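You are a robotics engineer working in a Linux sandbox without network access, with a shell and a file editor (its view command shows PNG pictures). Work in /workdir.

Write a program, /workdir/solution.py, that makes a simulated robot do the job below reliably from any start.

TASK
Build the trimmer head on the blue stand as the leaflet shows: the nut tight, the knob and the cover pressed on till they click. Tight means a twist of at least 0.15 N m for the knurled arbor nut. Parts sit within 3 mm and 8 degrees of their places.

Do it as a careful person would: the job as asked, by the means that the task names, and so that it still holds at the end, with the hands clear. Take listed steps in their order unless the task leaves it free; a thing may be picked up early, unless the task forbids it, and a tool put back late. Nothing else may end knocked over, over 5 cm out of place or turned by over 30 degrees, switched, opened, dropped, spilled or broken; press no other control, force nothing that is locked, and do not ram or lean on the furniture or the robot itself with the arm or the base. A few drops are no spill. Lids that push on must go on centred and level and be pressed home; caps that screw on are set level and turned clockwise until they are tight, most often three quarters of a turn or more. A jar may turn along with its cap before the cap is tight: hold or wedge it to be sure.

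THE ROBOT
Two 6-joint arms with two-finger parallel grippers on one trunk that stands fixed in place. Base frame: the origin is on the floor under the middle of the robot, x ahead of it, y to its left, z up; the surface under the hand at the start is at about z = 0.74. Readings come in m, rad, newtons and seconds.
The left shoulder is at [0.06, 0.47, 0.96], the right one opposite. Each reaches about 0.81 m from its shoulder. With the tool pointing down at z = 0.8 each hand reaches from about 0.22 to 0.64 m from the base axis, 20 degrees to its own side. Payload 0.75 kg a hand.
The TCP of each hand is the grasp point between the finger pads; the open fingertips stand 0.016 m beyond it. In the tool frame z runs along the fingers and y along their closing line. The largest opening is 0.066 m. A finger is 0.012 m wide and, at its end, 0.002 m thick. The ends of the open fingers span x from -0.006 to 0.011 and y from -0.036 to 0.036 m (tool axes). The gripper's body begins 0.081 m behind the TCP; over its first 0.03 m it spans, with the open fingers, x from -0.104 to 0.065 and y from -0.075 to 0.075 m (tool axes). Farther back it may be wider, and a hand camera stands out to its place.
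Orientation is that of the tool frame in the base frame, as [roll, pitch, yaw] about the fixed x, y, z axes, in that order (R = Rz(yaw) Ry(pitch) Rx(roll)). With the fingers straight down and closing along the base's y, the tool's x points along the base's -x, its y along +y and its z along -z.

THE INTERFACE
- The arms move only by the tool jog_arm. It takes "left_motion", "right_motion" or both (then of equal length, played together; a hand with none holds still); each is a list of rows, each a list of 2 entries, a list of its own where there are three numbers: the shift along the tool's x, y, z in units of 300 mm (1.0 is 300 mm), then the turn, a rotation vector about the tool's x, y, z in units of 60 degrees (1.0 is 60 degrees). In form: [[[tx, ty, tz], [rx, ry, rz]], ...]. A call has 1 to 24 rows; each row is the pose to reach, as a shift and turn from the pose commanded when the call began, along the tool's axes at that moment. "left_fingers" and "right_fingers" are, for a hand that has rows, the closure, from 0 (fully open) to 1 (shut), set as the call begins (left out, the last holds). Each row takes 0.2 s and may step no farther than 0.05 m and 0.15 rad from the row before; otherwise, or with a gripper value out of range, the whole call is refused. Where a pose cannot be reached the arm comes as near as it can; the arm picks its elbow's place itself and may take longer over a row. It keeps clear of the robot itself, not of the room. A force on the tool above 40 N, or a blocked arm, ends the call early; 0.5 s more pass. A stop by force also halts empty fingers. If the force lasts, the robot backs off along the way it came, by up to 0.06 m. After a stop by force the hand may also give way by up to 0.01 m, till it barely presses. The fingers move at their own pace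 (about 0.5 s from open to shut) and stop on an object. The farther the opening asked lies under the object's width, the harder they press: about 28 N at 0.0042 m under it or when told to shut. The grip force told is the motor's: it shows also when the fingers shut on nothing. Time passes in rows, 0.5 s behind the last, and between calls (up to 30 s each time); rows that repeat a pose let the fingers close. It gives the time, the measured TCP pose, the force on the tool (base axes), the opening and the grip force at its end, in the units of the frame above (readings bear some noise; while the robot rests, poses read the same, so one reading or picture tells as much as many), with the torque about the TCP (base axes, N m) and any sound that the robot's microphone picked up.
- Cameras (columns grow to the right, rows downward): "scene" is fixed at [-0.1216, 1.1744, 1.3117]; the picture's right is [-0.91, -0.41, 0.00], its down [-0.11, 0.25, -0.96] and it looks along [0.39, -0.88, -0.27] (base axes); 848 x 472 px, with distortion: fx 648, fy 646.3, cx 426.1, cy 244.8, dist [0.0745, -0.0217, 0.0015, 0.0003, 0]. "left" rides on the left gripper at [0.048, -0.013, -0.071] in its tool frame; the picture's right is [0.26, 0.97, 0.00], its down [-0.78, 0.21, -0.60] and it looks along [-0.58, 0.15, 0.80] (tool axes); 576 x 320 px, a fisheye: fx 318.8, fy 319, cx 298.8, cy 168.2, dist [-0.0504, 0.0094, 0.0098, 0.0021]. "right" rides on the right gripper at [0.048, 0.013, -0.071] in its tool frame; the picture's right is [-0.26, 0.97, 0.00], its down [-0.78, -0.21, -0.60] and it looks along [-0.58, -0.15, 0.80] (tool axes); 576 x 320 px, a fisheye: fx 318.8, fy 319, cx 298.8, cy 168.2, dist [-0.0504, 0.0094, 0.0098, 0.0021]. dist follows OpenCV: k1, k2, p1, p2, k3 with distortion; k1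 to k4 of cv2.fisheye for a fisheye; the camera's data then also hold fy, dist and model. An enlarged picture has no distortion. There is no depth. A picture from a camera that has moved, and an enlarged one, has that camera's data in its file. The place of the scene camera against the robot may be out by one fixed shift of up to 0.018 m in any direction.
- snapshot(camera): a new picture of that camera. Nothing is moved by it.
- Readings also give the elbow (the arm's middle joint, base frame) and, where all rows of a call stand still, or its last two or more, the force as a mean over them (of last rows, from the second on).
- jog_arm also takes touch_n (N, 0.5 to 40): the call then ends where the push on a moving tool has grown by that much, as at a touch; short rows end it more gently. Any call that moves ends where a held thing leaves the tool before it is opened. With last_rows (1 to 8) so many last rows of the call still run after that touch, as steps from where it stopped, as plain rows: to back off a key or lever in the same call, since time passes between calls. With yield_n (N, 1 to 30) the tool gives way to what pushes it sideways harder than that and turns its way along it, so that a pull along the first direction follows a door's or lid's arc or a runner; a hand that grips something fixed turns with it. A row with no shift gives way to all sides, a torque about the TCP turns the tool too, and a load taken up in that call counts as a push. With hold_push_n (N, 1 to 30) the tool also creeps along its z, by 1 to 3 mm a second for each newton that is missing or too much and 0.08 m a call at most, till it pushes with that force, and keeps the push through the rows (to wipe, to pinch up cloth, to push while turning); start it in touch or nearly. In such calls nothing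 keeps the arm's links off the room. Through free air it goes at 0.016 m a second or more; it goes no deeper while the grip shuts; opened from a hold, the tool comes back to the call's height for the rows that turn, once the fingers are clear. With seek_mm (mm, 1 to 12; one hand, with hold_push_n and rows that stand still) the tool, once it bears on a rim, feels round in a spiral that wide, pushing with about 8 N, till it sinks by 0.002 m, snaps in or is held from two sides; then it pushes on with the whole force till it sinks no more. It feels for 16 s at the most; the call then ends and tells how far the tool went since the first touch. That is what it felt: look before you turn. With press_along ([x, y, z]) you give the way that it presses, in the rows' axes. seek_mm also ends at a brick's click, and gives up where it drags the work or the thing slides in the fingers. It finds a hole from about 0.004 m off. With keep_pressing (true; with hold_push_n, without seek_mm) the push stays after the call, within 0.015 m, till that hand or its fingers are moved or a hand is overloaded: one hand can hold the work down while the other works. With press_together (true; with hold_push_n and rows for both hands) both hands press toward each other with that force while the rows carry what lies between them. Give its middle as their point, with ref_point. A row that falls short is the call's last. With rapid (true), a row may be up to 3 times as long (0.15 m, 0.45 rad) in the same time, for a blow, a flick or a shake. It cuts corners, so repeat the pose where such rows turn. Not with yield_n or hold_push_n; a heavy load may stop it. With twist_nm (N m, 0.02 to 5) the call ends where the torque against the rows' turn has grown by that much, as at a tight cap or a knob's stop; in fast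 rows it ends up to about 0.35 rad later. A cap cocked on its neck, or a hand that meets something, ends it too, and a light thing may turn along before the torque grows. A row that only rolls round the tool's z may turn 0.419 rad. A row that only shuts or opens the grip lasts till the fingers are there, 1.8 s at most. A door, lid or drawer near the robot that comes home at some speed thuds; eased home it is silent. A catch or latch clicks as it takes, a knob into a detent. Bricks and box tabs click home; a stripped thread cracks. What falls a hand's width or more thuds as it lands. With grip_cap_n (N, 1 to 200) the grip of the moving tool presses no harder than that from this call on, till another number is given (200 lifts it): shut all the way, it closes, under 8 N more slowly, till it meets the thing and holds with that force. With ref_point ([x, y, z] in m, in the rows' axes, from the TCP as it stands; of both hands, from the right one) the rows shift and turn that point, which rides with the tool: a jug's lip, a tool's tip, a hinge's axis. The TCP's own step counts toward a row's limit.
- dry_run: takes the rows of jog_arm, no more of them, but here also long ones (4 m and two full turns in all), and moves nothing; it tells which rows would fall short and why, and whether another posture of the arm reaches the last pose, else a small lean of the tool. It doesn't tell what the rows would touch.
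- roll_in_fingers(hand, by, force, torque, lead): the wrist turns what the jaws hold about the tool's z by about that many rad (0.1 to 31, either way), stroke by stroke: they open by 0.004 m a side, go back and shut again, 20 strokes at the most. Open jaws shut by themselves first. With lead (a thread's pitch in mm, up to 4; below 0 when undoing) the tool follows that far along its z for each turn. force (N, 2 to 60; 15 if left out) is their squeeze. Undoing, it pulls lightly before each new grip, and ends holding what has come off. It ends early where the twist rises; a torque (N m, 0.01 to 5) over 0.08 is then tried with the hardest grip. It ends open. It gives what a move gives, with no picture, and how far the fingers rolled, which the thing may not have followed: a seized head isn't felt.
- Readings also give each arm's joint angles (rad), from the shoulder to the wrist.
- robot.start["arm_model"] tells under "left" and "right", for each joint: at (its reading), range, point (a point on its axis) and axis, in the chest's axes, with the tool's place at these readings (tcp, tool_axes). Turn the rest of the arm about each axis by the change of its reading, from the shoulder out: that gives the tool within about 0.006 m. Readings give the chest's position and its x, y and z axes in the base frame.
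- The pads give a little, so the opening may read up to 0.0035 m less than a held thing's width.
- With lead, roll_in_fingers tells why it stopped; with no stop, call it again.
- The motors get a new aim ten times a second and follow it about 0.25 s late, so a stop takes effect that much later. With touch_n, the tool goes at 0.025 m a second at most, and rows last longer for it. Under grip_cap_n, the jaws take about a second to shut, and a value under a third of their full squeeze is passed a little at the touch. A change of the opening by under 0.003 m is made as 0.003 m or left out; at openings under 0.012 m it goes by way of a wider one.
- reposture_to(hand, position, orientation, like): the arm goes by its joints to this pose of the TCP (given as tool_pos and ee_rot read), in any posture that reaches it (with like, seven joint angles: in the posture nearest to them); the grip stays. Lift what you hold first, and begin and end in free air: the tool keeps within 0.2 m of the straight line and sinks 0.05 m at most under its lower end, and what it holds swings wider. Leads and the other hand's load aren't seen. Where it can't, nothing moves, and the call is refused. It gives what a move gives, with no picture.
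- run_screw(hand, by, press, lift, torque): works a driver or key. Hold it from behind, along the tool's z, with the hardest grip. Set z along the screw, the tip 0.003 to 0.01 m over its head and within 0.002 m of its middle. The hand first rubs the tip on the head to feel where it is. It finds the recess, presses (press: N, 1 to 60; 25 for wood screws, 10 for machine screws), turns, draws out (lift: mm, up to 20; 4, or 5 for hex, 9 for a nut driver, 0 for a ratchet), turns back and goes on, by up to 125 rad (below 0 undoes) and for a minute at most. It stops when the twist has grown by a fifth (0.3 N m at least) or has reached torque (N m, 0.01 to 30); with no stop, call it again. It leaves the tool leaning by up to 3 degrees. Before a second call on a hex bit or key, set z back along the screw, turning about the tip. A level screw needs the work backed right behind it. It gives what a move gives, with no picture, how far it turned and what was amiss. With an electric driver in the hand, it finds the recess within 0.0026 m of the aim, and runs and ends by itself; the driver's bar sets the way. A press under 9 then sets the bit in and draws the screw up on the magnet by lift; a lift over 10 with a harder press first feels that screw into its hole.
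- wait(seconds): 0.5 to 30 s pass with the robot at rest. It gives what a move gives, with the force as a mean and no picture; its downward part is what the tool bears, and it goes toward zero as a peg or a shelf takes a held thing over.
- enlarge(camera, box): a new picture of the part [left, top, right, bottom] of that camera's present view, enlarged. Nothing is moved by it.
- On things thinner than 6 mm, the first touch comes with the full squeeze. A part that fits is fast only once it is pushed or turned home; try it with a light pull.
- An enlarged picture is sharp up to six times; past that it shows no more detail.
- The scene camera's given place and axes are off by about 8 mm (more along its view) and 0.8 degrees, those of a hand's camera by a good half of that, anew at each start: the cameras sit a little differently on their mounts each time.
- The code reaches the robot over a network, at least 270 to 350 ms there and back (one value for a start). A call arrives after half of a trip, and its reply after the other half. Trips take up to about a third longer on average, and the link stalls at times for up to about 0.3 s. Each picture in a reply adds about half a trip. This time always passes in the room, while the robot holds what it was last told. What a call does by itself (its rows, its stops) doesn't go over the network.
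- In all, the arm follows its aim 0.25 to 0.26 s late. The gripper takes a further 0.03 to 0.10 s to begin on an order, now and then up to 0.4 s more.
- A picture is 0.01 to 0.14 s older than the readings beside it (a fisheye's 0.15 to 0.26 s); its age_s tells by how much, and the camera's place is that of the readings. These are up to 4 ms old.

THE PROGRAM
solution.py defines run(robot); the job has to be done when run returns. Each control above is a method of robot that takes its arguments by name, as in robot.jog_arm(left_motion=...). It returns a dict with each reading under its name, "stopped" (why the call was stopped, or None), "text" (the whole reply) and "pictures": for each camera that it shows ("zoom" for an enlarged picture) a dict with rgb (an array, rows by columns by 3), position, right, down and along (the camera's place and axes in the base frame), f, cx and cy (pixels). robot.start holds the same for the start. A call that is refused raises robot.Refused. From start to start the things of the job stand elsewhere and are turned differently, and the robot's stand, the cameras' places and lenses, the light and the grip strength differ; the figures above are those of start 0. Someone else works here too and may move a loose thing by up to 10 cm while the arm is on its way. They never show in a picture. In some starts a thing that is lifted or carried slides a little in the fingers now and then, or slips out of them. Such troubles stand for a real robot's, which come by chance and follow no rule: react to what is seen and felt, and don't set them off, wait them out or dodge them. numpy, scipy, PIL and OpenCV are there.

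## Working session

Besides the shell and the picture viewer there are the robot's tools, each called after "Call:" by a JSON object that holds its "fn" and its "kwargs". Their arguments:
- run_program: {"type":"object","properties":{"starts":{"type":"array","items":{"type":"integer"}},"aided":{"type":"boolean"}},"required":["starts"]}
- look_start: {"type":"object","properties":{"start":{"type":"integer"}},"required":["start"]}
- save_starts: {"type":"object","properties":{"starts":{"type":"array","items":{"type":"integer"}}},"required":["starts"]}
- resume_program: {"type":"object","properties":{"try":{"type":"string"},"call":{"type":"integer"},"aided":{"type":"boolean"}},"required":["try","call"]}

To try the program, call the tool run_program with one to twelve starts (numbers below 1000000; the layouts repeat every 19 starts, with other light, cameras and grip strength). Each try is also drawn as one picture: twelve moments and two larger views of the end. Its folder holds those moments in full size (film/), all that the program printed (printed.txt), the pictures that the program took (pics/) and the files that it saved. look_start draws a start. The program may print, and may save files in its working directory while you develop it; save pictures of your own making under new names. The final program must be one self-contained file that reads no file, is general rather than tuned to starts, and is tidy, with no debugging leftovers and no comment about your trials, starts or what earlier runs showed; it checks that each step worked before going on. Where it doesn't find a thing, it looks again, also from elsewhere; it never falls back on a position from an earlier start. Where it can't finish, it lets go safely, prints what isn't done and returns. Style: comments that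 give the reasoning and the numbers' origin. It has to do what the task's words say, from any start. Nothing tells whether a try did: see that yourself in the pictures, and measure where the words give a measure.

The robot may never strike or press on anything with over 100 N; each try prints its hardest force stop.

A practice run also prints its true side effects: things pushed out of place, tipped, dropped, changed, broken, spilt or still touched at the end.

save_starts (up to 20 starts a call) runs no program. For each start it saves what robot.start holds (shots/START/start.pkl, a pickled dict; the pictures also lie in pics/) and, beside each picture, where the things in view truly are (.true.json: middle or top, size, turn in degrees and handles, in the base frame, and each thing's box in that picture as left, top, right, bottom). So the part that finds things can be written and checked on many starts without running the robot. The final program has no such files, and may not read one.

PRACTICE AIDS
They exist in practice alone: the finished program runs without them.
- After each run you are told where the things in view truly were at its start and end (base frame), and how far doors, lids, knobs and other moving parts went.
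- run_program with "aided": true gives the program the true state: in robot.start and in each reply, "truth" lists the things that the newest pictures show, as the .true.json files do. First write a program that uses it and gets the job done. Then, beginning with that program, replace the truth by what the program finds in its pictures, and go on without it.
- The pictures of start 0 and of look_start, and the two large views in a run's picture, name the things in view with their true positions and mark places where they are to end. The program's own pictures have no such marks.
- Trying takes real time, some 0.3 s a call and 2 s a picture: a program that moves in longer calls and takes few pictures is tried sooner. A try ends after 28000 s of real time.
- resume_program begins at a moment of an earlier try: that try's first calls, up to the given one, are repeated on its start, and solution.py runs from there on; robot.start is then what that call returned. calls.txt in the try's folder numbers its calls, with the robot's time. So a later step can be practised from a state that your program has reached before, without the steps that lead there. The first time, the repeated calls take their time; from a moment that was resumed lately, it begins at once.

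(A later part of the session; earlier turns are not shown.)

```bash
cd /workdir && wc -l src/*.py && cat build.sh
```

```text
  113 src/00_head.py
  144 src/10_shape.py
  210 src/15_parts.py
  238 src/20_fit.py
   81 src/25_colour.py
  350 src/30_arm.py
   48 src/40_calibrate.py
   80 src/50_terrain.py
  139 src/60_plan.py
 1403 total
#!/bin/bash
# build.sh [dev main] : concatenates the sources into solution.py
cd /workdir; cat src/*.py "$@" > solution.py; python3 -c "import ast;ast.parse(open('solution.py').read())"
```

```bash
cd /workdir && cat src/00_head.py src/10_shape.py src/15_parts.py
```

```text
"""Builds the trimmer head on the blue stand.

The leaflet's order: housing on the stand's key, washer, nut, two eyelets, spring,
spool, knob, cover.

The arms read their pose several degrees wrong and their joints stick, while the fits
have about a millimetre of play. So each part has an edge model that is fitted to
enlarged pictures of the hand cameras, and each grasp and each fit is steered by where
part, fingers and seat lie to one another in such pictures.

Poses are 4 x 4 matrices in metres and radians; the part models are in millimetres.
"""
from collections import namedtuple
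from functools import cached_property
from itertools import product

import cv2
import numpy as np
from scipy.optimize import least_squares
from scipy.spatial.transform import Rotation

MM = 1e-3
DEG = np.pi / 180
UP = np.array([0.0, 0.0, 1.0])
TABLE = 0.74


class Trouble(Exception):
    """A step did not work out; the text says what was seen or felt."""


# ----------------------------------------------------------------------------- poses

def rot(v):
    """Rotation matrix of a rotation vector."""
    return cv2.Rodrigues(np.asarray(v, float))[0]


def rotvec(R):
    return Rotation.from_matrix(R).as_rotvec()


def pose(R=None, p=(0, 0, 0)):
    T = np.eye(4)
    T[:3, 3] = p
    if R is not None:
        T[:3, :3] = R
    return T


def inv(T):
    return pose(T[:3, :3].T, -T[:3, :3].T @ T[:3, 3])


def apply(T, points):
    return np.asarray(points) @ T[:3, :3].T + T[:3, 3]


def shift(x=0.0, y=0.0, z=0.0):
    return pose(None, (x, y, z))


def spin(angle):
    return pose(rot(UP * angle))


def raised(T, height):
    return shift(z=height) @ T


def norm(v):
    return float(np.linalg.norm(v))


def unit(v):
    return np.asarray(v, float) / max(norm(v), 1e-12)


def wrap(angle, period=2 * np.pi):
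    return (angle + period / 2) % period - period / 2


def between(a, b):
    """The angle between two directions."""
    return float(np.arccos(np.clip(unit(a) @ unit(b), -1, 1)))


def swing(a, b):
    """The least rotation that takes direction a to direction b."""
    return rot(unit(np.cross(a, b)) * between(a, b))


def heading(v):
    return float(np.arctan2(v[1], v[0]))


def flat(angle):
    return np.array([np.cos(angle), np.sin(angle), 0.0])


def levelled(T):
    return shift(*T[:3, 3]) @ spin(heading(T[:, 0]))


def nudged(T, d):
    """T shifted by d[:3] and turned about its own origin by d[3:], both in outer axes."""
    return pose(rot(d[3:]) @ T[:3, :3], T[:3, 3] + d[:3])


def gap(A, B):
    """The d for which nudged(A, d) is B."""
    return np.r_[B[:3, 3] - A[:3, 3], rotvec(B[:3, :3] @ A[:3, :3].T)]


# ----------------------------------------------------------------------- part models

# How a part can rest on a flat top, as turns from upright.
UPRIGHT, UPSIDE_DOWN = np.eye(3), rot([0, np.pi, 0])
ON_X = [rot([0, side * np.pi / 2, 0]) for side in (1, -1)]
ON_Y = [rot([side * np.pi / 2, 0, 0]) for side in (1, -1)]


class Shape:
    """The edges that a part shows in a picture, and the solids that it is made of (mm).
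    Its origin is the middle of its underside."""

    def __init__(self, name, colour, spacing, fold=0, rests=(UPRIGHT,)):
        self.name, self.colour, self.rests = name, colour, rests
        self.spacing = spacing      # between the sampled points of an edge
        self.fold = fold            # how often its look repeats round its z; 0 for always
        self.round = fold < 2       # it may be gripped and seated at any turn
        self.either_end = False     # it may be seated with either end up
        self.sure = 0.5             # true fits score 0.6 to 0.9, chance ones up to 0.4
        self.points = np.zeros((0, 3))
        self.tangents = np.zeros((0, 3))
        self.walls = []             # (r, low z, high z): their outlines depend on the view
        self.brows = []             # rounded rims (r, z), which show only as an outline
        self.tubes = []             # (inner r, outer r, low z, high z)
        self.boxes, self.cuts = [], []

    @cached_property
    def height(self):
        return max([tube[3] for tube in self.tubes] + [hi[2] for _, hi in self.boxes]) * MM

    @cached_property
    def radius(self):
        return max([tube[1] for tube in self.tubes] + [norm(hi[:2]) for _, hi in self.boxes]) * MM

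    @cached_property
    def extent(self):
        """The radius of a ball round the middle that holds the part."""
        return float(np.hypot(self.radius, self.height / 2))

    @cached_property
    def skin(self):
        """Points of the surface, a millimetre apart, in metres."""
        r, h = int(self.radius / MM) + 2, int(self.height / MM) + 3
        grid = np.mgrid[-r:r + 1, -r:r + 1, -1:h].transpose(1, 2, 3, 0).astype(np.float32)
        solid = self.holds(grid, 0.4)
        core = np.all([np.roll(solid, step, axis) for step, axis in product((1, -1), range(3))], 0)
        return grid[solid & ~core] * MM

    def middle(self, T):
        return apply(T, UP * self.height / 2)

    def centred(self, R, middle):
        """The pose with this turn and this middle."""
        return pose(R, middle) @ shift(z=-self.height / 2)

    def flipped(self, T):
        return self.centred(T[:3, :3] @ UPSIDE_DOWN, self.middle(T))

    def drop(self, R):
        """How far the lowest point lies under the middle when the part is turned by R."""
        return float(R[2, 2] * self.height / 2 - (self.skin @ R[2]).min())

    def rested(self, T):
        """T set exactly as the part rests on a flat top; None if it is tilted beyond a fit's error."""
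        for rest in self.rests:
            up = T[:3, :3] @ rest[2]
            if self.round and abs(rest[2, 2]) < 0.5:
                up = UP - T[:3, 2] * T[2, 2]
            if between(up, UP) < 4 * DEG:
                return self.centred(swing(up, UP) @ T[:3, :3], self.middle(T))
        return None

    def nearest(self, seat, T):
        """Of the poses that are as good as seat, the one nearest to T."""
        if self.either_end and T[:3, 2] @ seat[:3, 2] < 0:
            seat = self.flipped(seat)
        D = inv(seat) @ T
        turn = np.arctan2(D[1, 0] - D[0, 1], D[0, 0] + D[1, 1])
        return seat @ spin(turn if self.round else turn - wrap(turn, np.pi))

    # --- edges

    def add(self, points, tangents):
        self.points = np.vstack([self.points, points])
        self.tangents = np.vstack([self.tangents, tangents])

    def ring(self, r, z, keep=None):
        n = max(12, int(2 * np.pi * round(r) / self.spacing))
        a = (np.arange(n) + 0.5) * 2 * np.pi / n
        if keep:
            a = a[keep(a)]
        self.add(np.c_[r * np.cos(a), r * np.sin(a), 0 * a + z], np.c_[-np.sin(a), np.cos(a), 0 * a])

    def path(self, *corners):
        for a, b in zip(np.array(corners, float), np.array(corners[1:], float)):
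            n = max(2, int(round(norm(b - a)) / self.spacing))
            self.add(a + np.outer((np.arange(n) + 0.5) / n, b - a), np.tile(unit(b - a), (n, 1)))

    def rectangle(self, x, y, z):
        self.path((x, y, z), (-x, y, z), (-x, -y, z), (x, -y, z), (x, y, z))

    def edges(self, eye):
        """Edge points and their directions for a camera at eye (part frame, mm)."""
        points, tangents = [self.points], [self.tangents]
        for r, z0, z1 in self.walls:
            if norm(eye[:2]) > 1.15 * r:
                n = max(2, int(round(z1 - z0) / self.spacing))
                z = z0 + (np.arange(n) + 0.5) / n * (z1 - z0)
                for side in (-1, 1):
                    a = heading(eye) + side * np.arccos(r / norm(eye[:2]))
                    points.append(r * flat(a) + np.outer(z, UP))
                    tangents.append(np.tile(UP, (n, 1)))
        for r, z in self.brows:
            a = np.arange(0, 2 * np.pi, self.spacing / r)
            a = a[eye[0] * np.cos(a) + eye[1] * np.sin(a) < r]
            points.append(np.c_[r * np.cos(a), r * np.sin(a), 0 * a + z])
            tangents.append(np.c_[-np.sin(a), np.cos(a), 0 * a])
        return np.vstack(points), np.vstack(tangents)

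    # --- solids

    def holds(self, P, grow=0.0):
        """Which points (part frame, mm) lie in the part, grown by so much."""
        r, z = np.hypot(P[..., 0], P[..., 1]), P[..., 2]
        inside = np.zeros(r.shape, bool)
        for r0, r1, z0, z1 in self.tubes:
            inside |= (r >= r0 - grow * (r0 > 0)) & (r < r1 + grow) & (z > z0 - grow) & (z < z1 + grow)
        for lo, hi in self.boxes:
            inside |= in_box(P, lo, hi, grow)
        for lo, hi in self.cuts:
            inside &= ~in_box(P, lo, hi, -grow)
        return inside

    def hides(self, P, grow):
        return self.holds(P, grow)


def in_box(P, lo, hi, grow):
    inside = True
    for k in range(3):
        inside = inside & (P[..., k] > lo[k] - grow) & (P[..., k] < hi[k] + grow)
    return inside


# The sizes below were measured by fitting the models to pictures taken from many sides.

def stand_shape():
    s = Shape("stand", "blue", 2.5, fold=2)
    for r, z in (65.7, 2), (65.7, 14), (63.7, 16), (20.75, 16), (20.75, 29.4), (20.3, 30):
        s.ring(r, z)
    s.walls = [(20.75, 16, 29.4)]
    s.spacing = 1.2
    s.ring(3.95, 51.45)
    for x, y, z in (11, 5.95, 30), (11, 5.95, 33.4), (9.95, 4.95, 34.4):     # the key
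        s.rectangle(x, y, z)
    s.tubes = [(0, 65.7, 0, 14), (0, 63.7, 0, 16), (0, 20.75, 0, 29.4), (0, 20.3, 0, 30),
               (0, 5, 0, 50.4), (0, 3.95, 0, 51.45)]
    s.boxes = [((-11, -5.95, 0), (11, 5.95, 33.4)), ((-9.95, -4.95, 0), (9.95, 4.95, 34.4))]
    return s


def housing_shape():
    """A cup with the key's hole in its floor and a slot at either end of its x."""
    s = Shape("housing", "grey", 2.2, fold=2)
    for r, z in (47.8, 42), (44.9, 42), (47.75, 0), (43.8, 5):
        s.ring(r, z, keep=lambda a: np.abs(np.sin(a)) > 0.3)
    s.spacing = 1.3
    for z in 0, 5:
        s.rectangle(11.4, 6.43, z)
    for x in -47.3, -43.35, 43.35, 47.3:
        s.path((x, 6.35, 39), (x, 6.35, 12.9), (x, -6.35, 12.9), (x, -6.35, 39))
    s.tubes = [(0, 47.75, 0, 5), (44.9, 47.75, 0, 42), (43.8, 47.75, 0, 40.5)]
    s.cuts = [((-11.4, -6.43, -5), (11.4, 6.43, 6)), ((-60, -6.35, 12.9), (60, 6.35, 60))]
    return s


def washer_shape():
    s = Shape("washer", "grey", 1.0, rests=(UPRIGHT, UPSIDE_DOWN))
    s.either_end = True
    for r, z in (15.9, 3), (15.9, 0), (5.4, 3), (5.4, 0.65):
        s.ring(r, z)
    s.tubes = [(5.4, 15.9, 0.6, 3), (6, 15.9, 0, 3)]
    return s


def nut_shape():
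    s = Shape("nut", "brass", 0.9, rests=(UPRIGHT, UPSIDE_DOWN, *ON_X))
    s.either_end = True
    for r, z in (9.87, 16), (10.16, 1.05), (5.26, 16), (5.26, 1.05):
        s.ring(r, z)
    s.walls = [(10.16, 1, 15)]
    s.tubes = [(5.26, 10.16, 1, 15), (5.26, 9.87, 1, 16), (6.3, 9.2, 0, 16)]
    return s


def eyelet_shape():
    """An H in section; its two faces look along x, and its grooves widen at the bottom."""
    s = Shape("eyelet", "brass", 0.9, fold=2, rests=(UPRIGHT, UPSIDE_DOWN, *ON_X, *ON_Y))
    a = np.arange(20) * np.pi / 10
    for i in 1, -1:
        s.path((i * 5, -9, 20), (i * 5, 9, 20))
        s.path((-2.45, i * 6, 20), (2.45, i * 6, 20))
        s.path((i * 5, -9, 0), (i * 5, 9, 0), (i * 3.3, 9, 0), (i * 3.3, -9, 0), (i * 5, -9, 0))
        for j in 1, -1:
            s.path((i * 5, j * 9, 0), (i * 5, j * 9, 20), (i * 2.45, j * 9, 20), (i * 2.45, j * 6, 20))
            s.path((i * 2.45, j * 9, 20), (i * 2.45, j * 9, 1.5))
        for r in 2.4, 4.8:      # the boss on the face and the dark hole in it
            s.add(np.c_[0 * a + i * 5.65, r * np.cos(a), 10 + r * np.sin(a)],
                  np.c_[0 * a, -np.sin(a), np.cos(a)])
    s.rectangle(2.45, 5.2, 0)
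    s.boxes = [((-5, -9, 0), (-3.3, 9, 20)), ((3.3, -9, 0), (5, 9, 20)),
               ((-5, -9, 1.5), (-2.45, 9, 20)), ((2.45, -9, 1.5), (5, 9, 20)),
               ((-5, -6, 1.5), (5, 6, 20)), ((-2.45, -5.2, 0), (2.45, 5.2, 20))]
    return s


class Spring(Shape):
    """Six turns of wire, closer at the ends. Its edges are the wire's two outlines."""

    RADIUS, WIRE = 12.35, 0.95
    TURNS, HEIGHTS = [0, 1, 5, 6], [1.05, 3.2, 24.8, 26.95]

    def __init__(self):
        super().__init__("spring", "wire", 3, fold=1, rests=(UPRIGHT, UPSIDE_DOWN, *ON_X))
        self.either_end = True
        self.sure = 0.33    # the shiny wire mirrors what is behind it, so fewer edges show
        t = (np.arange(150) + 0.5) / 25
        a = 2 * np.pi * t
        wire = np.c_[self.RADIUS * np.cos(a), self.RADIUS * np.sin(a), np.interp(t, self.TURNS, self.HEIGHTS)]
        self.add(wire, [unit(d) for d in np.gradient(wire, axis=0)])
        self.tubes = [(self.RADIUS - self.WIRE, self.RADIUS + self.WIRE, 0, 28)]

    def edges(self, eye):
        aside = np.cross(self.tangents, eye - self.points)
        aside *= self.WIRE / np.linalg.norm(aside, axis=1, keepdims=True)
        return np.vstack([self.points + aside, self.points - aside]), np.vstack([self.tangents] * 2)

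    def hides(self, P, grow):
        near = self.holds(P)
        x, y, z = P[near].T
        turns = (np.arctan2(y, x) / (2 * np.pi) % 1)[:, None] + np.arange(6)
        rise = np.abs(z[:, None] - np.interp(turns, self.TURNS, self.HEIGHTS)).min(1)
        near[near] = np.hypot(np.hypot(x, y) - self.RADIUS, rise) < self.WIRE + grow / 3
        return near


def spool_shape():
    s = Shape("spool", "black", 2)
    for r, z in (37.8, 0.2), (37.8, 3), (37.8, 18.1), (37.8, 21), (18.85, 21), (18.85, 41.5):
        s.ring(r, z)
    s.walls = [(18.85, 21, 41.5)]
    s.spacing = 1.3
    for r, z in (7.86, 41.5), (7.86, 48.35), (6.46, 50):      # the peg
        s.ring(r, z)
    s.tubes = [(0, 37.8, 0, 3), (0, 33, 0, 21), (0, 37.8, 18.1, 21), (0, 18.85, 0, 41.5),
               (0, 7.86, 0, 48.35), (0, 6.46, 0, 50)]
    return s


def knob_shape():
    s = Shape("knob", "purple", 1.5)
    s.ring(16.76, 20.7)
    s.ring(19.73, 0.9)
    s.walls, s.brows = [(19.73, 1, 15.7)], [(19.73, 15.7)]
    s.tubes = [(0, 19.73, 0.9, 15.7), (0, 16.76, 0, 20.7)]
    return s


def cover_shape():
    s = Shape("cover", "purple", 2)
    for r, z in (48.8, 8.4), (48.8, 10), (26.35, 10), (26.35, 24), (21.3, 24), (21.3, 8.4):
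        s.ring(r, z)
    s.walls = [(26.35, 10, 24)]
    s.tubes = [(21.3, 48.8, 8.4, 10), (21.3, 26.35, 8.4, 24), (41, 43.5, 0, 9)]
    return s


def slab(name, x, y, z):
    s = Shape(name, None, 1, fold=2)
    s.boxes = [((-x / 2, -y / 2, 0), (x / 2, y / 2, z))]
    return s


STAND, HOUSING, WASHER, NUT = stand_shape(), housing_shape(), washer_shape(), nut_shape()
EYELET, SPRING, SPOOL, KNOB, COVER = eyelet_shape(), Spring(), spool_shape(), knob_shape(), cover_shape()
# The parts lie on and round two green boards; the washer lies across a batten on one of them.
BOARD_TOP = TABLE + 9 * MM
BATTEN = slab("batten", 10, 44, 8)


class Head(Shape):
    """The stand with the parts that sit on it: (shape, pose on the stand) pairs."""

    def __init__(self, members):
        super().__init__("stand", "blue", 1, fold=2)
        self.members = members
        self.radius = STAND.radius
        self.skin = np.vstack([apply(T, shape.skin) for shape, T in members])
        self.height = self.skin[:, 2].max()

    def place(self, shape):
        return next(T for member, T in self.members if member is shape)

    def edges(self, eye):
        points, tangents = [], []
        for shape, T in self.members:
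            if shape in (STAND, HOUSING, COVER):    # the others are small or sit loosely
                P, D = shape.edges(apply(inv(T), eye * MM) / MM)
                points.append(apply(T, P * MM) / MM)
                tangents.append(D @ T[:3, :3].T)
        return np.vstack(points), np.vstack(tangents)

    def hides(self, P, grow):
        near = (np.hypot(P[..., 0], P[..., 1]) < self.radius / MM + 1) & (P[..., 2] < self.height / MM + 1)
        Q = P[near] * MM
        near[near] = np.any([shape.hides(apply(inv(T), Q) / MM, grow) for shape, T in self.members], 0)
        return near


class Fingers(Shape):
    """Both fingers at an opening (m), in the frame of their tips: two hollow wedges."""

    def __init__(self, opening):
        super().__init__("fingers", "black", 1.3, fold=1)
        self.half = opening / MM / 2
        self.height, self.extent = 0, 0.12
        for side in (-1, 1):
            def corner(x, z, out=0.0):
                return x, side * (self.half + out - 0.097 * z), z
            self.path(corner(-22.65, -51), corner(-5.05, 0), corner(5.05, 0), corner(14.25, -46))
            self.path(corner(-12.61, -51), corner(-1.08, -17.78), corner(4.62, -46))
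            self.path(corner(5.05, 0, 1.65), corner(14.53, -46, 16.95))

    @staticmethod
    def section(back):
        """A wedge's bounds in x, and in y outward from the pad, so far behind its tip."""
        return -5.05 - 0.345 * back, 5.05 + 0.2 * back, 0.097 * back, 1.65 + 0.38 * back

    @cached_property
    def skin(self):
        back = np.r_[0:60:2.5, 60:100:8]
        far, near, inner, outer = self.section(back)
        near = near + np.interp(back, [42, 55, 75, 100], [0, 15, 12, 0])       # the knuckle
        lines = [(x, y) for x in (far, near) for y in (inner, outer)] + [(0 * back, outer)]
        return np.vstack([np.c_[x, side * (self.half + y), -back] for side in (-1, 1) for x, y in lines]) * MM

    def holds(self, P, grow=0.0):
        x, y, back = P[..., 0], np.abs(P[..., 1]) - self.half, -P[..., 2]
        far, near, inner, outer = self.section(back)
        wedge = (x > far - grow) & (x < near + grow)
        knuckle = np.hypot(x - 16, back - 60) < 15 + grow
        return (back > -grow) & (back < 100) & (wedge | knuckle) & (y > inner - grow) & (y < outer + grow)
```

```bash
cd /workdir && cat src/20_fit.py src/25_colour.py
```

```text
# ---------------------------------------------------------------------- edge fitting

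class View:
    """An enlarged (pinhole) picture; eye is the camera's pose: x right, y down, z along."""

    def __init__(self, picture, eye):
        self.rgb = np.ascontiguousarray(picture["rgb"])
        self.f, self.centre = picture["f"], np.array([picture["cx"], picture["cy"]])
        self.eye = eye
        self.size = self.rgb.shape[0]
        # On a log scale an edge in the shade or on the black spool counts like one in the light.
        self.log = np.log(self.rgb.astype(np.float32) + 25)
        self._slopes = {}

    def project(self, points):
        c = apply(inv(self.eye), points)
        return self.centre + self.f * c[..., :2] / np.maximum(c[..., 2:], 1e-3)

    def shows(self, uv, margin=4):
        return ((uv > margin) & (uv < self.size - 1 - margin)).all(-1)

    def slopes(self, blur):
        """The picture's gradients, and the strength that grain alone gives them."""
        if blur not in self._slopes:
            soft = cv2.GaussianBlur(self.log, (0, 0), blur)
            gx = cv2.Sobel(soft, cv2.CV_32F, 1, 0, scale=1 / 8)
            gy = cv2.Sobel(soft, cv2.CV_32F, 0, 1, scale=1 / 8)
            grain = float(np.median(np.linalg.norm(gx[::4, ::4], axis=2)))
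            self._slopes[blur] = gx, gy, grain
        return self._slopes[blur]

    def crossings(self, uv, normals, reach):
        """Up to six edges along each normal: their offsets (px) and how clear they are (0 to 1)."""
        gx, gy, grain = self.slopes(1.0)
        t = np.arange(-reach - 1, reach + 2)
        along = np.c_[-normals[:, 1], normals[:, 0]]
        sx = sy = 0
        for side in (-2.0, 0.0, 2.0):   # a short stretch of the edge averages the grain out
            at = (uv + side * along)[:, None] + t[None, :, None] * normals[:, None]
            at = at.astype(np.float32)
            sx = sx + cv2.remap(gx, at, None, cv2.INTER_LINEAR) / 3
            sy = sy + cv2.remap(gy, at, None, cv2.INTER_LINEAR) / 3
        nx, ny = normals[:, 0, None, None], normals[:, 1, None, None]
        across = np.linalg.norm(sx * nx + sy * ny, axis=2)
        askew = np.linalg.norm(sy * nx - sx * ny, axis=2)
        a, b, c = across[:, :-2], across[:, 1:-1], across[:, 2:]
        strength = np.where((b >= a) & (b > c), np.maximum(b - 2 * askew[:, 1:-1], 0), 0)
        offset = t[1:-1] + 0.5 * (a - c) / np.minimum(a - 2 * b + c, -1e-9)
        best = np.argsort(-strength, axis=1)[:, :6]
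        strength = np.take_along_axis(strength, best, 1)
        level = 0.008 + 1.5 * grain
        return np.take_along_axis(offset, best, 1), strength ** 2 / (strength ** 2 + level ** 2)

    @cached_property
    def maps(self):
        """For 12 directions of an edge's normal, at a quarter size: is such an edge near?"""
        gx, gy, grain = self.slopes(1.5)
        xx, yy, xy = (gx * gx).sum(2), (gy * gy).sum(2), (gx * gy).sum(2)
        angle, strength = 0.5 * np.arctan2(2 * xy, xx - yy), np.sqrt(xx + yy)
        grid = np.mgrid[:self.size, :self.size][::-1].astype(np.float32)
        step = np.array([np.cos(angle), np.sin(angle)])
        ridge = np.ones(strength.shape, bool)
        for side in (-1, 1):
            ridge &= strength >= cv2.remap(strength, *(grid + side * step), cv2.INTER_LINEAR)
        clear = ridge * strength ** 2 / (strength ** 2 + (0.012 + 2 * grain) ** 2)
        n, maps = self.size // 4, []
        for k in range(12):
            like = np.exp(-0.5 * (wrap(angle - k * np.pi / 12, np.pi) / 0.2) ** 2)
            small = (clear * like)[:4 * n, :4 * n].reshape(n, 4, n, 4).max((1, 3)).astype(np.float32)
            near, far = cv2.dilate(small, np.ones((3, 3))), cv2.dilate(small, np.ones((5, 5)))
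            maps.append(np.pad(0.3 * small + 0.4 * near + 0.3 * far, MAP_RIM))
        return maps


MAP_RIM = 60        # cells of padding, which let an outline slide over the picture's border
RAY_STEPS = np.r_[np.arange(0.7, 12, 0.7), np.arange(12, 100, 1.8)]   # mm; no wall is under 2 mm


def seen_edges(view, shape, T, screens=()):
    """The edge points of shape at T that neither it nor a screen (shape, pose) hides."""
    eye = apply(inv(T), view.eye[:3, 3]) / MM
    P, D = shape.edges(eye)
    keep = view.shows(view.project(apply(T, P * MM)))
    P, D = P[keep], D[keep]
    toward = (eye - P) / np.linalg.norm(eye - P, axis=1, keepdims=True)
    rays = P[:, None] + RAY_STEPS[None, :, None] * toward[:, None]
    # An edge that points at the camera shrinks to a dot.
    hidden = shape.hides(rays, -0.25).any(1) | (np.abs((D * toward).sum(1)) > 0.97)
    P, D, toward = P[~hidden], D[~hidden], toward[~hidden]
    # A ring seen edge-on stacks many points on one line; points within 0.9 mm count once.
    cells = np.round(view.project(apply(T, P * MM)) * norm(eye) / view.f / 0.9)
    keep = np.sort(np.unique(cells @ [1, 1e4], return_index=True)[1])
    P, D, toward = P[keep], D[keep], toward[keep]
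    steps = np.r_[RAY_STEPS, np.arange(100, norm(eye), 3)]
    for other, at in screens:
        into = inv(at) @ T
        start, way = apply(into, P * MM) / MM, toward @ into[:3, :3].T
        aside = np.cross(UP * other.height / 2 / MM - start, way)
        hidden = np.linalg.norm(aside, axis=1) < other.extent / MM + 1
        rays = start[hidden, None] + steps[None, :, None] * way[hidden, None]
        short = steps < np.linalg.norm(eye - P[hidden], axis=1, keepdims=True) - 20
        hidden[hidden] = (other.hides(rays, 0.3) & short).any(1)
        P, D, toward = P[~hidden], D[~hidden], toward[~hidden]
    return P * MM, D


def outline(view, T, P, D):
    uv = view.project(apply(T, P))
    d = view.project(apply(T, P + 1e-4 * D)) - uv
    d /= np.maximum(np.linalg.norm(d, axis=1, keepdims=True), 1e-9)
    return uv, np.c_[-d[:, 1], d[:, 0]]


class Fit:
    """A fitted pose, and how well the picture bears out each visible edge point (0 to 1)."""

    def __init__(self, T, support=()):
        self.T, self.count = T, len(support)
        self.score = float(np.sum(support)) / (self.count + 10)     # a few points prove little
        self.evidence = float(np.sum(support)) - 0.25 * self.count  # what is beyond chance


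def firmness(shift_sd, tilt_sd, turn_sd, axis=UP):
    """Information matrix of a pose known to these spreads; turn is about axis."""
    along = np.outer(axis, axis)
    info = np.zeros((6, 6))
    info[:3, :3] = np.eye(3) / np.square(shift_sd)
    info[3:, 3:] = (np.eye(3) - along) / tilt_sd ** 2 + along / turn_sd ** 2
    return info


def refine(view, shape, T, prior, screens=(), reaches=(14, 7, 4, 3)):
    """Gauss-Newton on the distances between the model's edges and the picture's, which are
    sought within ever fewer pixels."""
    anchor = T
    for reach in reaches:
        P, D = seen_edges(view, shape, T, screens)
        if len(P) < 12:
            return Fit(T)
        uv, normals = outline(view, T, P, D)
        offsets, clear = view.crossings(uv, normals, reach)
        for spread in (reach / 2, reach / 2.6, reach / 3.3):
            W = apply(T, P)
            c = apply(inv(view.eye), W)
            pull = np.c_[normals, -(normals * c[:, :2]).sum(1) / c[:, 2]] * (view.f / c[:, 2:])
            pull = pull @ view.eye[:3, :3].T
            J = np.c_[pull, np.cross(W - T[:3, 3], pull)]
            miss = offsets - ((view.project(W) - uv) * normals).sum(1)[:, None]
            like = clear * np.exp(-0.5 * (miss / spread) ** 2)
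            pick = like.argmax(1)[:, None]
            miss, like = np.take_along_axis(miss, pick, 1)[:, 0], np.take_along_axis(like, pick, 1)[:, 0]
            # Neighbouring points share their errors, so each counts as 2.5 spreads unsure.
            w = like / (2.5 * spread) ** 2
            info = J.T @ (w[:, None] * J)
            T = nudged(T, np.linalg.solve(info + prior, J.T @ (w * miss) + prior @ gap(T, anchor)))
    miss = offsets - ((view.project(apply(T, P)) - uv) * normals).sum(1)[:, None]
    return Fit(T, (clear * np.exp(-0.5 * (miss / 1.3) ** 2)).max(1))


def slide(view, shape, T, radius, screens=()):
    """Shifts the model's outline over the picture by up to radius (m); gives the best
    match and the pose moved there, across the line of sight."""
    P, D = seen_edges(view, shape, T, screens)
    if len(P) < 12:
        return 0.0, T
    step = max(1, len(P) // 250)
    uv, normals = outline(view, T, P[::step], D[::step])
    depth = apply(inv(view.eye), T[:3, 3])[2]
    n = min(int(radius * view.f / depth / 4) + 1, MAP_RIM)
    bins = np.round(np.arctan2(normals[:, 1], normals[:, 0]) / np.pi * 12).astype(int) % 12
    total = np.zeros((2 * n + 1, 2 * n + 1), np.float32)
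    for (x, y), k in zip((uv // 4).astype(int) + MAP_RIM - n, bins):
        total += view.maps[k][y:y + 2 * n + 1, x:x + 2 * n + 1]
    y, x = np.unravel_index(total.argmax(), total.shape)
    move = view.eye[:3, :2] @ np.array([x - n, y - n]) * 4 * depth / view.f
    return float(total[y, x]) / (len(uv) + 10), pose(T[:3, :3], T[:3, 3] + move)


def search(view, shape, guesses, radius, spreads, screens=(), tries=4):
    """The best fit within radius of any guessed pose; spreads are of their distance and tilt."""
    slid = sorted((slide(view, shape, T, radius, screens) for T in guesses), key=lambda s: -s[0])
    fits = [refine(view, shape, T, prior_for(shape, T, *spreads), screens) for _, T in slid[:tries]]
    return max(fits, key=lambda fit: fit.score)


def prior_for(shape, T, shift_sd, turn_sd):
    """The picture tells nothing of a plain round part's turn, so that is pinned."""
    return firmness(shift_sd, turn_sd, 2 * turn_sd if shape.fold else 1e-3, T[:3, 2])


def resting_turns(shape):
    """Turns to every way in which a part may rest on a flat top. Rests that differ only in
    which end is which look so much alike that one of them will do."""
    spins = np.arange(6) * np.pi / 3 if shape is SPRING else [0]
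    return [rot(UP * k * np.pi / 12) @ R @ rot(UP * turn) for R in shape.rests[::2] for turn in spins
            for k in range(12 if shape is EYELET or R is not UPRIGHT else 1)]


def leaning_turns(shape):
    """Turns to every tilt in which a part may come to lean on something."""
    step = 22.5 if shape is EYELET else 15 if len(shape.rests) > 1 else 11
    spins = np.arange(0, 180, step) * DEG if shape is EYELET else [0]
    return [rot(flat(way) * tilt) @ rot(UP * turn)
            for tilt in np.arange(step, 91 if len(shape.rests) > 1 else 34, step) * DEG
            for way in np.arange(0, 2 * np.pi, step * DEG / np.sin(tilt)) for turn in spins]


def identify(view, shape, point, radius, levels, screens):
    """Fits a part of unknown pose that is seen near point and rests at one of these heights."""
    eye = view.eye[:3, 3]
    ray = (point - eye) / (point - eye)[2]

    def best_of(turns):
        guesses = [shape.centred(R, eye + ray * (level + shape.drop(R) - eye[2]))
                   for R, level in product(turns, levels)]
        fit = search(view, shape, guesses, radius, (0.004, 0.1), screens, tries=6)
        if shape is EYELET and end_evidence(view, shape, fit.T, screens) < 0:
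            fit = refine(view, shape, shape.flipped(fit.T), firmness(0.002, 0.1, 0.1), screens, (4, 3))
        elif shape.fold and shape is not EYELET:    # its rings are found; now the key, slots or coils
            guesses = [fit.T @ spin(k * np.pi / 18 / shape.fold) for k in range(36)]
            fit = search(view, shape, guesses, 3 * MM, (0.004, 0.1), screens)
        return fit

    fit = best_of(resting_turns(shape))
    if fit.score < shape.sure + 0.22 and not isinstance(shape, Head):
        leaning = best_of(leaning_turns(shape))
        if leaning.score > fit.score + 0.06:
            return leaning
    return fit


def end_evidence(view, shape, T, screens):
    """Above 0 if the picture shows the part's ends as T has them, below 0 if swapped."""
    as_is, swapped = [refine(view, shape, at, firmness(MM, 0.02, 0.02), screens, (4, 3))
                      for at in (T, shape.flipped(T))]
    return as_is.evidence - swapped.evidence


# ------------------------------------------------------------------- clues by colour

# Tests on a pixel's log red / green (r), log blue / green (b) and log brightness (v), each less
# that of the wooden table, which takes out the light and the camera's cast. The bounds lie
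# midway between the values measured on the parts and on what is round them.
COLOURS = {
    "green": lambda r, b, v: np.hypot(r + 0.28, b - 0.23) < 0.055,
    "blue": lambda r, b, v: (r < -0.3) & (b > 0.42),
    "purple": lambda r, b, v: (r > -0.05) & (b > 0.48),
    "brass": lambda r, b, v: (b < -0.2) | ((v > 0.15) & (r < -0.1) & (b < 0.1)),
    "grey": lambda r, b, v: (b > 0.285) & (b < 0.43) & (r > -0.3) & (r < -0.1) & (v > -1.1),
    "black": lambda r, b, v: (b > 0.2) & (r < -0.1) & (v < -0.5),
    "wire": lambda r, b, v: (np.abs(v - cv2.medianBlur(v, 5)) > 0.05) & (r < 0) & (b > 0) & (b < 0.43),
}
CELL = 0.002
GRID = np.mgrid[0.15:0.9:CELL, -0.75:0.75:CELL].transpose(1, 2, 0)     # the table, seen from above


def fisheye(lens, eye, points):
    """Where points lie in a hand camera's whole picture."""
    c = apply(inv(eye), points)
    aside = np.linalg.norm(c[..., :2], axis=-1, keepdims=True) + 1e-12
    angle = np.minimum(np.arctan2(aside, c[..., 2:]), 1.4)
    bent = angle * np.polyval(list(lens["dist"])[::-1] + [1], angle ** 2)
    return [lens["cx"], lens["cy"]] + lens["f"] * bent * c[..., :2] / aside


class Glance:
    """A hand camera's whole picture, for finding where to look closer."""

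    def __init__(self, picture, eye, screens):
        self.lens, self.eye = picture, eye
        log = np.log(cv2.GaussianBlur(picture["rgb"], (0, 0), 0.6).astype(np.float32) + 8)
        tints = np.array([log[..., 0] - log[..., 1], log[..., 2] - log[..., 1], log.mean(2)])
        wood = (tints[0] > 0.1) & (tints[1] < -0.2) & (tints[1] > -0.7)
        usual = np.array([0.2, -0.34, 5.0], np.float32)
        self.tints = tints - (np.median(tints[:, wood], 1) if wood.mean() > 0.03 else usual)[:, None, None]
        self.free = np.ones(wood.shape, np.uint8)
        for shape, T in screens:
            for piece in np.array_split(shape.skin, 2 if isinstance(shape, Fingers) else 1):
                pixels = fisheye(picture, eye, apply(T, piece)).astype(np.int32)
                cv2.fillConvexPoly(self.free, cv2.convexHull(pixels), 0)
        self.free = cv2.erode(self.free, np.ones((13, 13)))

    def from_above(self, colour, z):
        """Where on the level plane at z the picture shows that colour (None: anything)."""
        mask = self.free * COLOURS[colour](*self.tints) if colour else self.free
        pixels = fisheye(self.lens, self.eye, np.dstack([GRID, np.full(GRID.shape[:2], z)]))
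        return cv2.remap(mask.astype(np.float32), pixels.astype(np.float32), None, cv2.INTER_LINEAR)

    def clues(self, shape):
        """Patches of the part's colour and size, as (strength, point); a full one has 0.45."""
        z = TABLE + 5 * MM + min(shape.height / 2, 0.02) * (shape.colour != "blue")
        patch = self.from_above(shape.colour, z)
        if shape.colour in ("blue", "wire"):    # fills in the stand's grey hub and the spring's bore
            patch = cv2.morphologyEx(patch, cv2.MORPH_CLOSE, disc(0.5 * shape.radius / CELL))
        size = 0.6 * shape.extent / CELL
        match = cv2.GaussianBlur(patch, (0, 0), size) - cv2.GaussianBlur(patch, (0, 0), 2 * size)
        peaks = (match == cv2.dilate(match, disc(4))) & (match > 0.04)
        return [(float(strength), np.r_[xy, z]) for strength, xy in zip(match[peaks], GRID[peaks])]


def disc(radius):
    return cv2.getStructuringElement(cv2.MORPH_ELLIPSE, (2 * int(radius) + 1,) * 2)


def find_boards(glances):
    """The green boards, as (shape, pose) pairs."""
    green, seen = (sum(glance.from_above(colour, BOARD_TOP) for glance in glances) for colour in ("green", None))
    mask = cv2.morphologyEx((green > 0.3 * np.maximum(seen, 1)).astype(np.uint8), cv2.MORPH_OPEN, disc(3))
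    count, labels = cv2.connectedComponents(mask)
    boards = []
    for label in range(1, count):
        cells = GRID[labels == label]
        if len(cells) * CELL ** 2 > 0.012:      # a board has 0.04 square metres, less what lies on it
            middle, sides, degrees = cv2.minAreaRect((cells / MM).astype(np.float32))
            boards.append((slab("board", *np.add(sides, 2), 9),
                           shift(*np.multiply(middle, MM), TABLE) @ spin(degrees * DEG)))
    return boards
```

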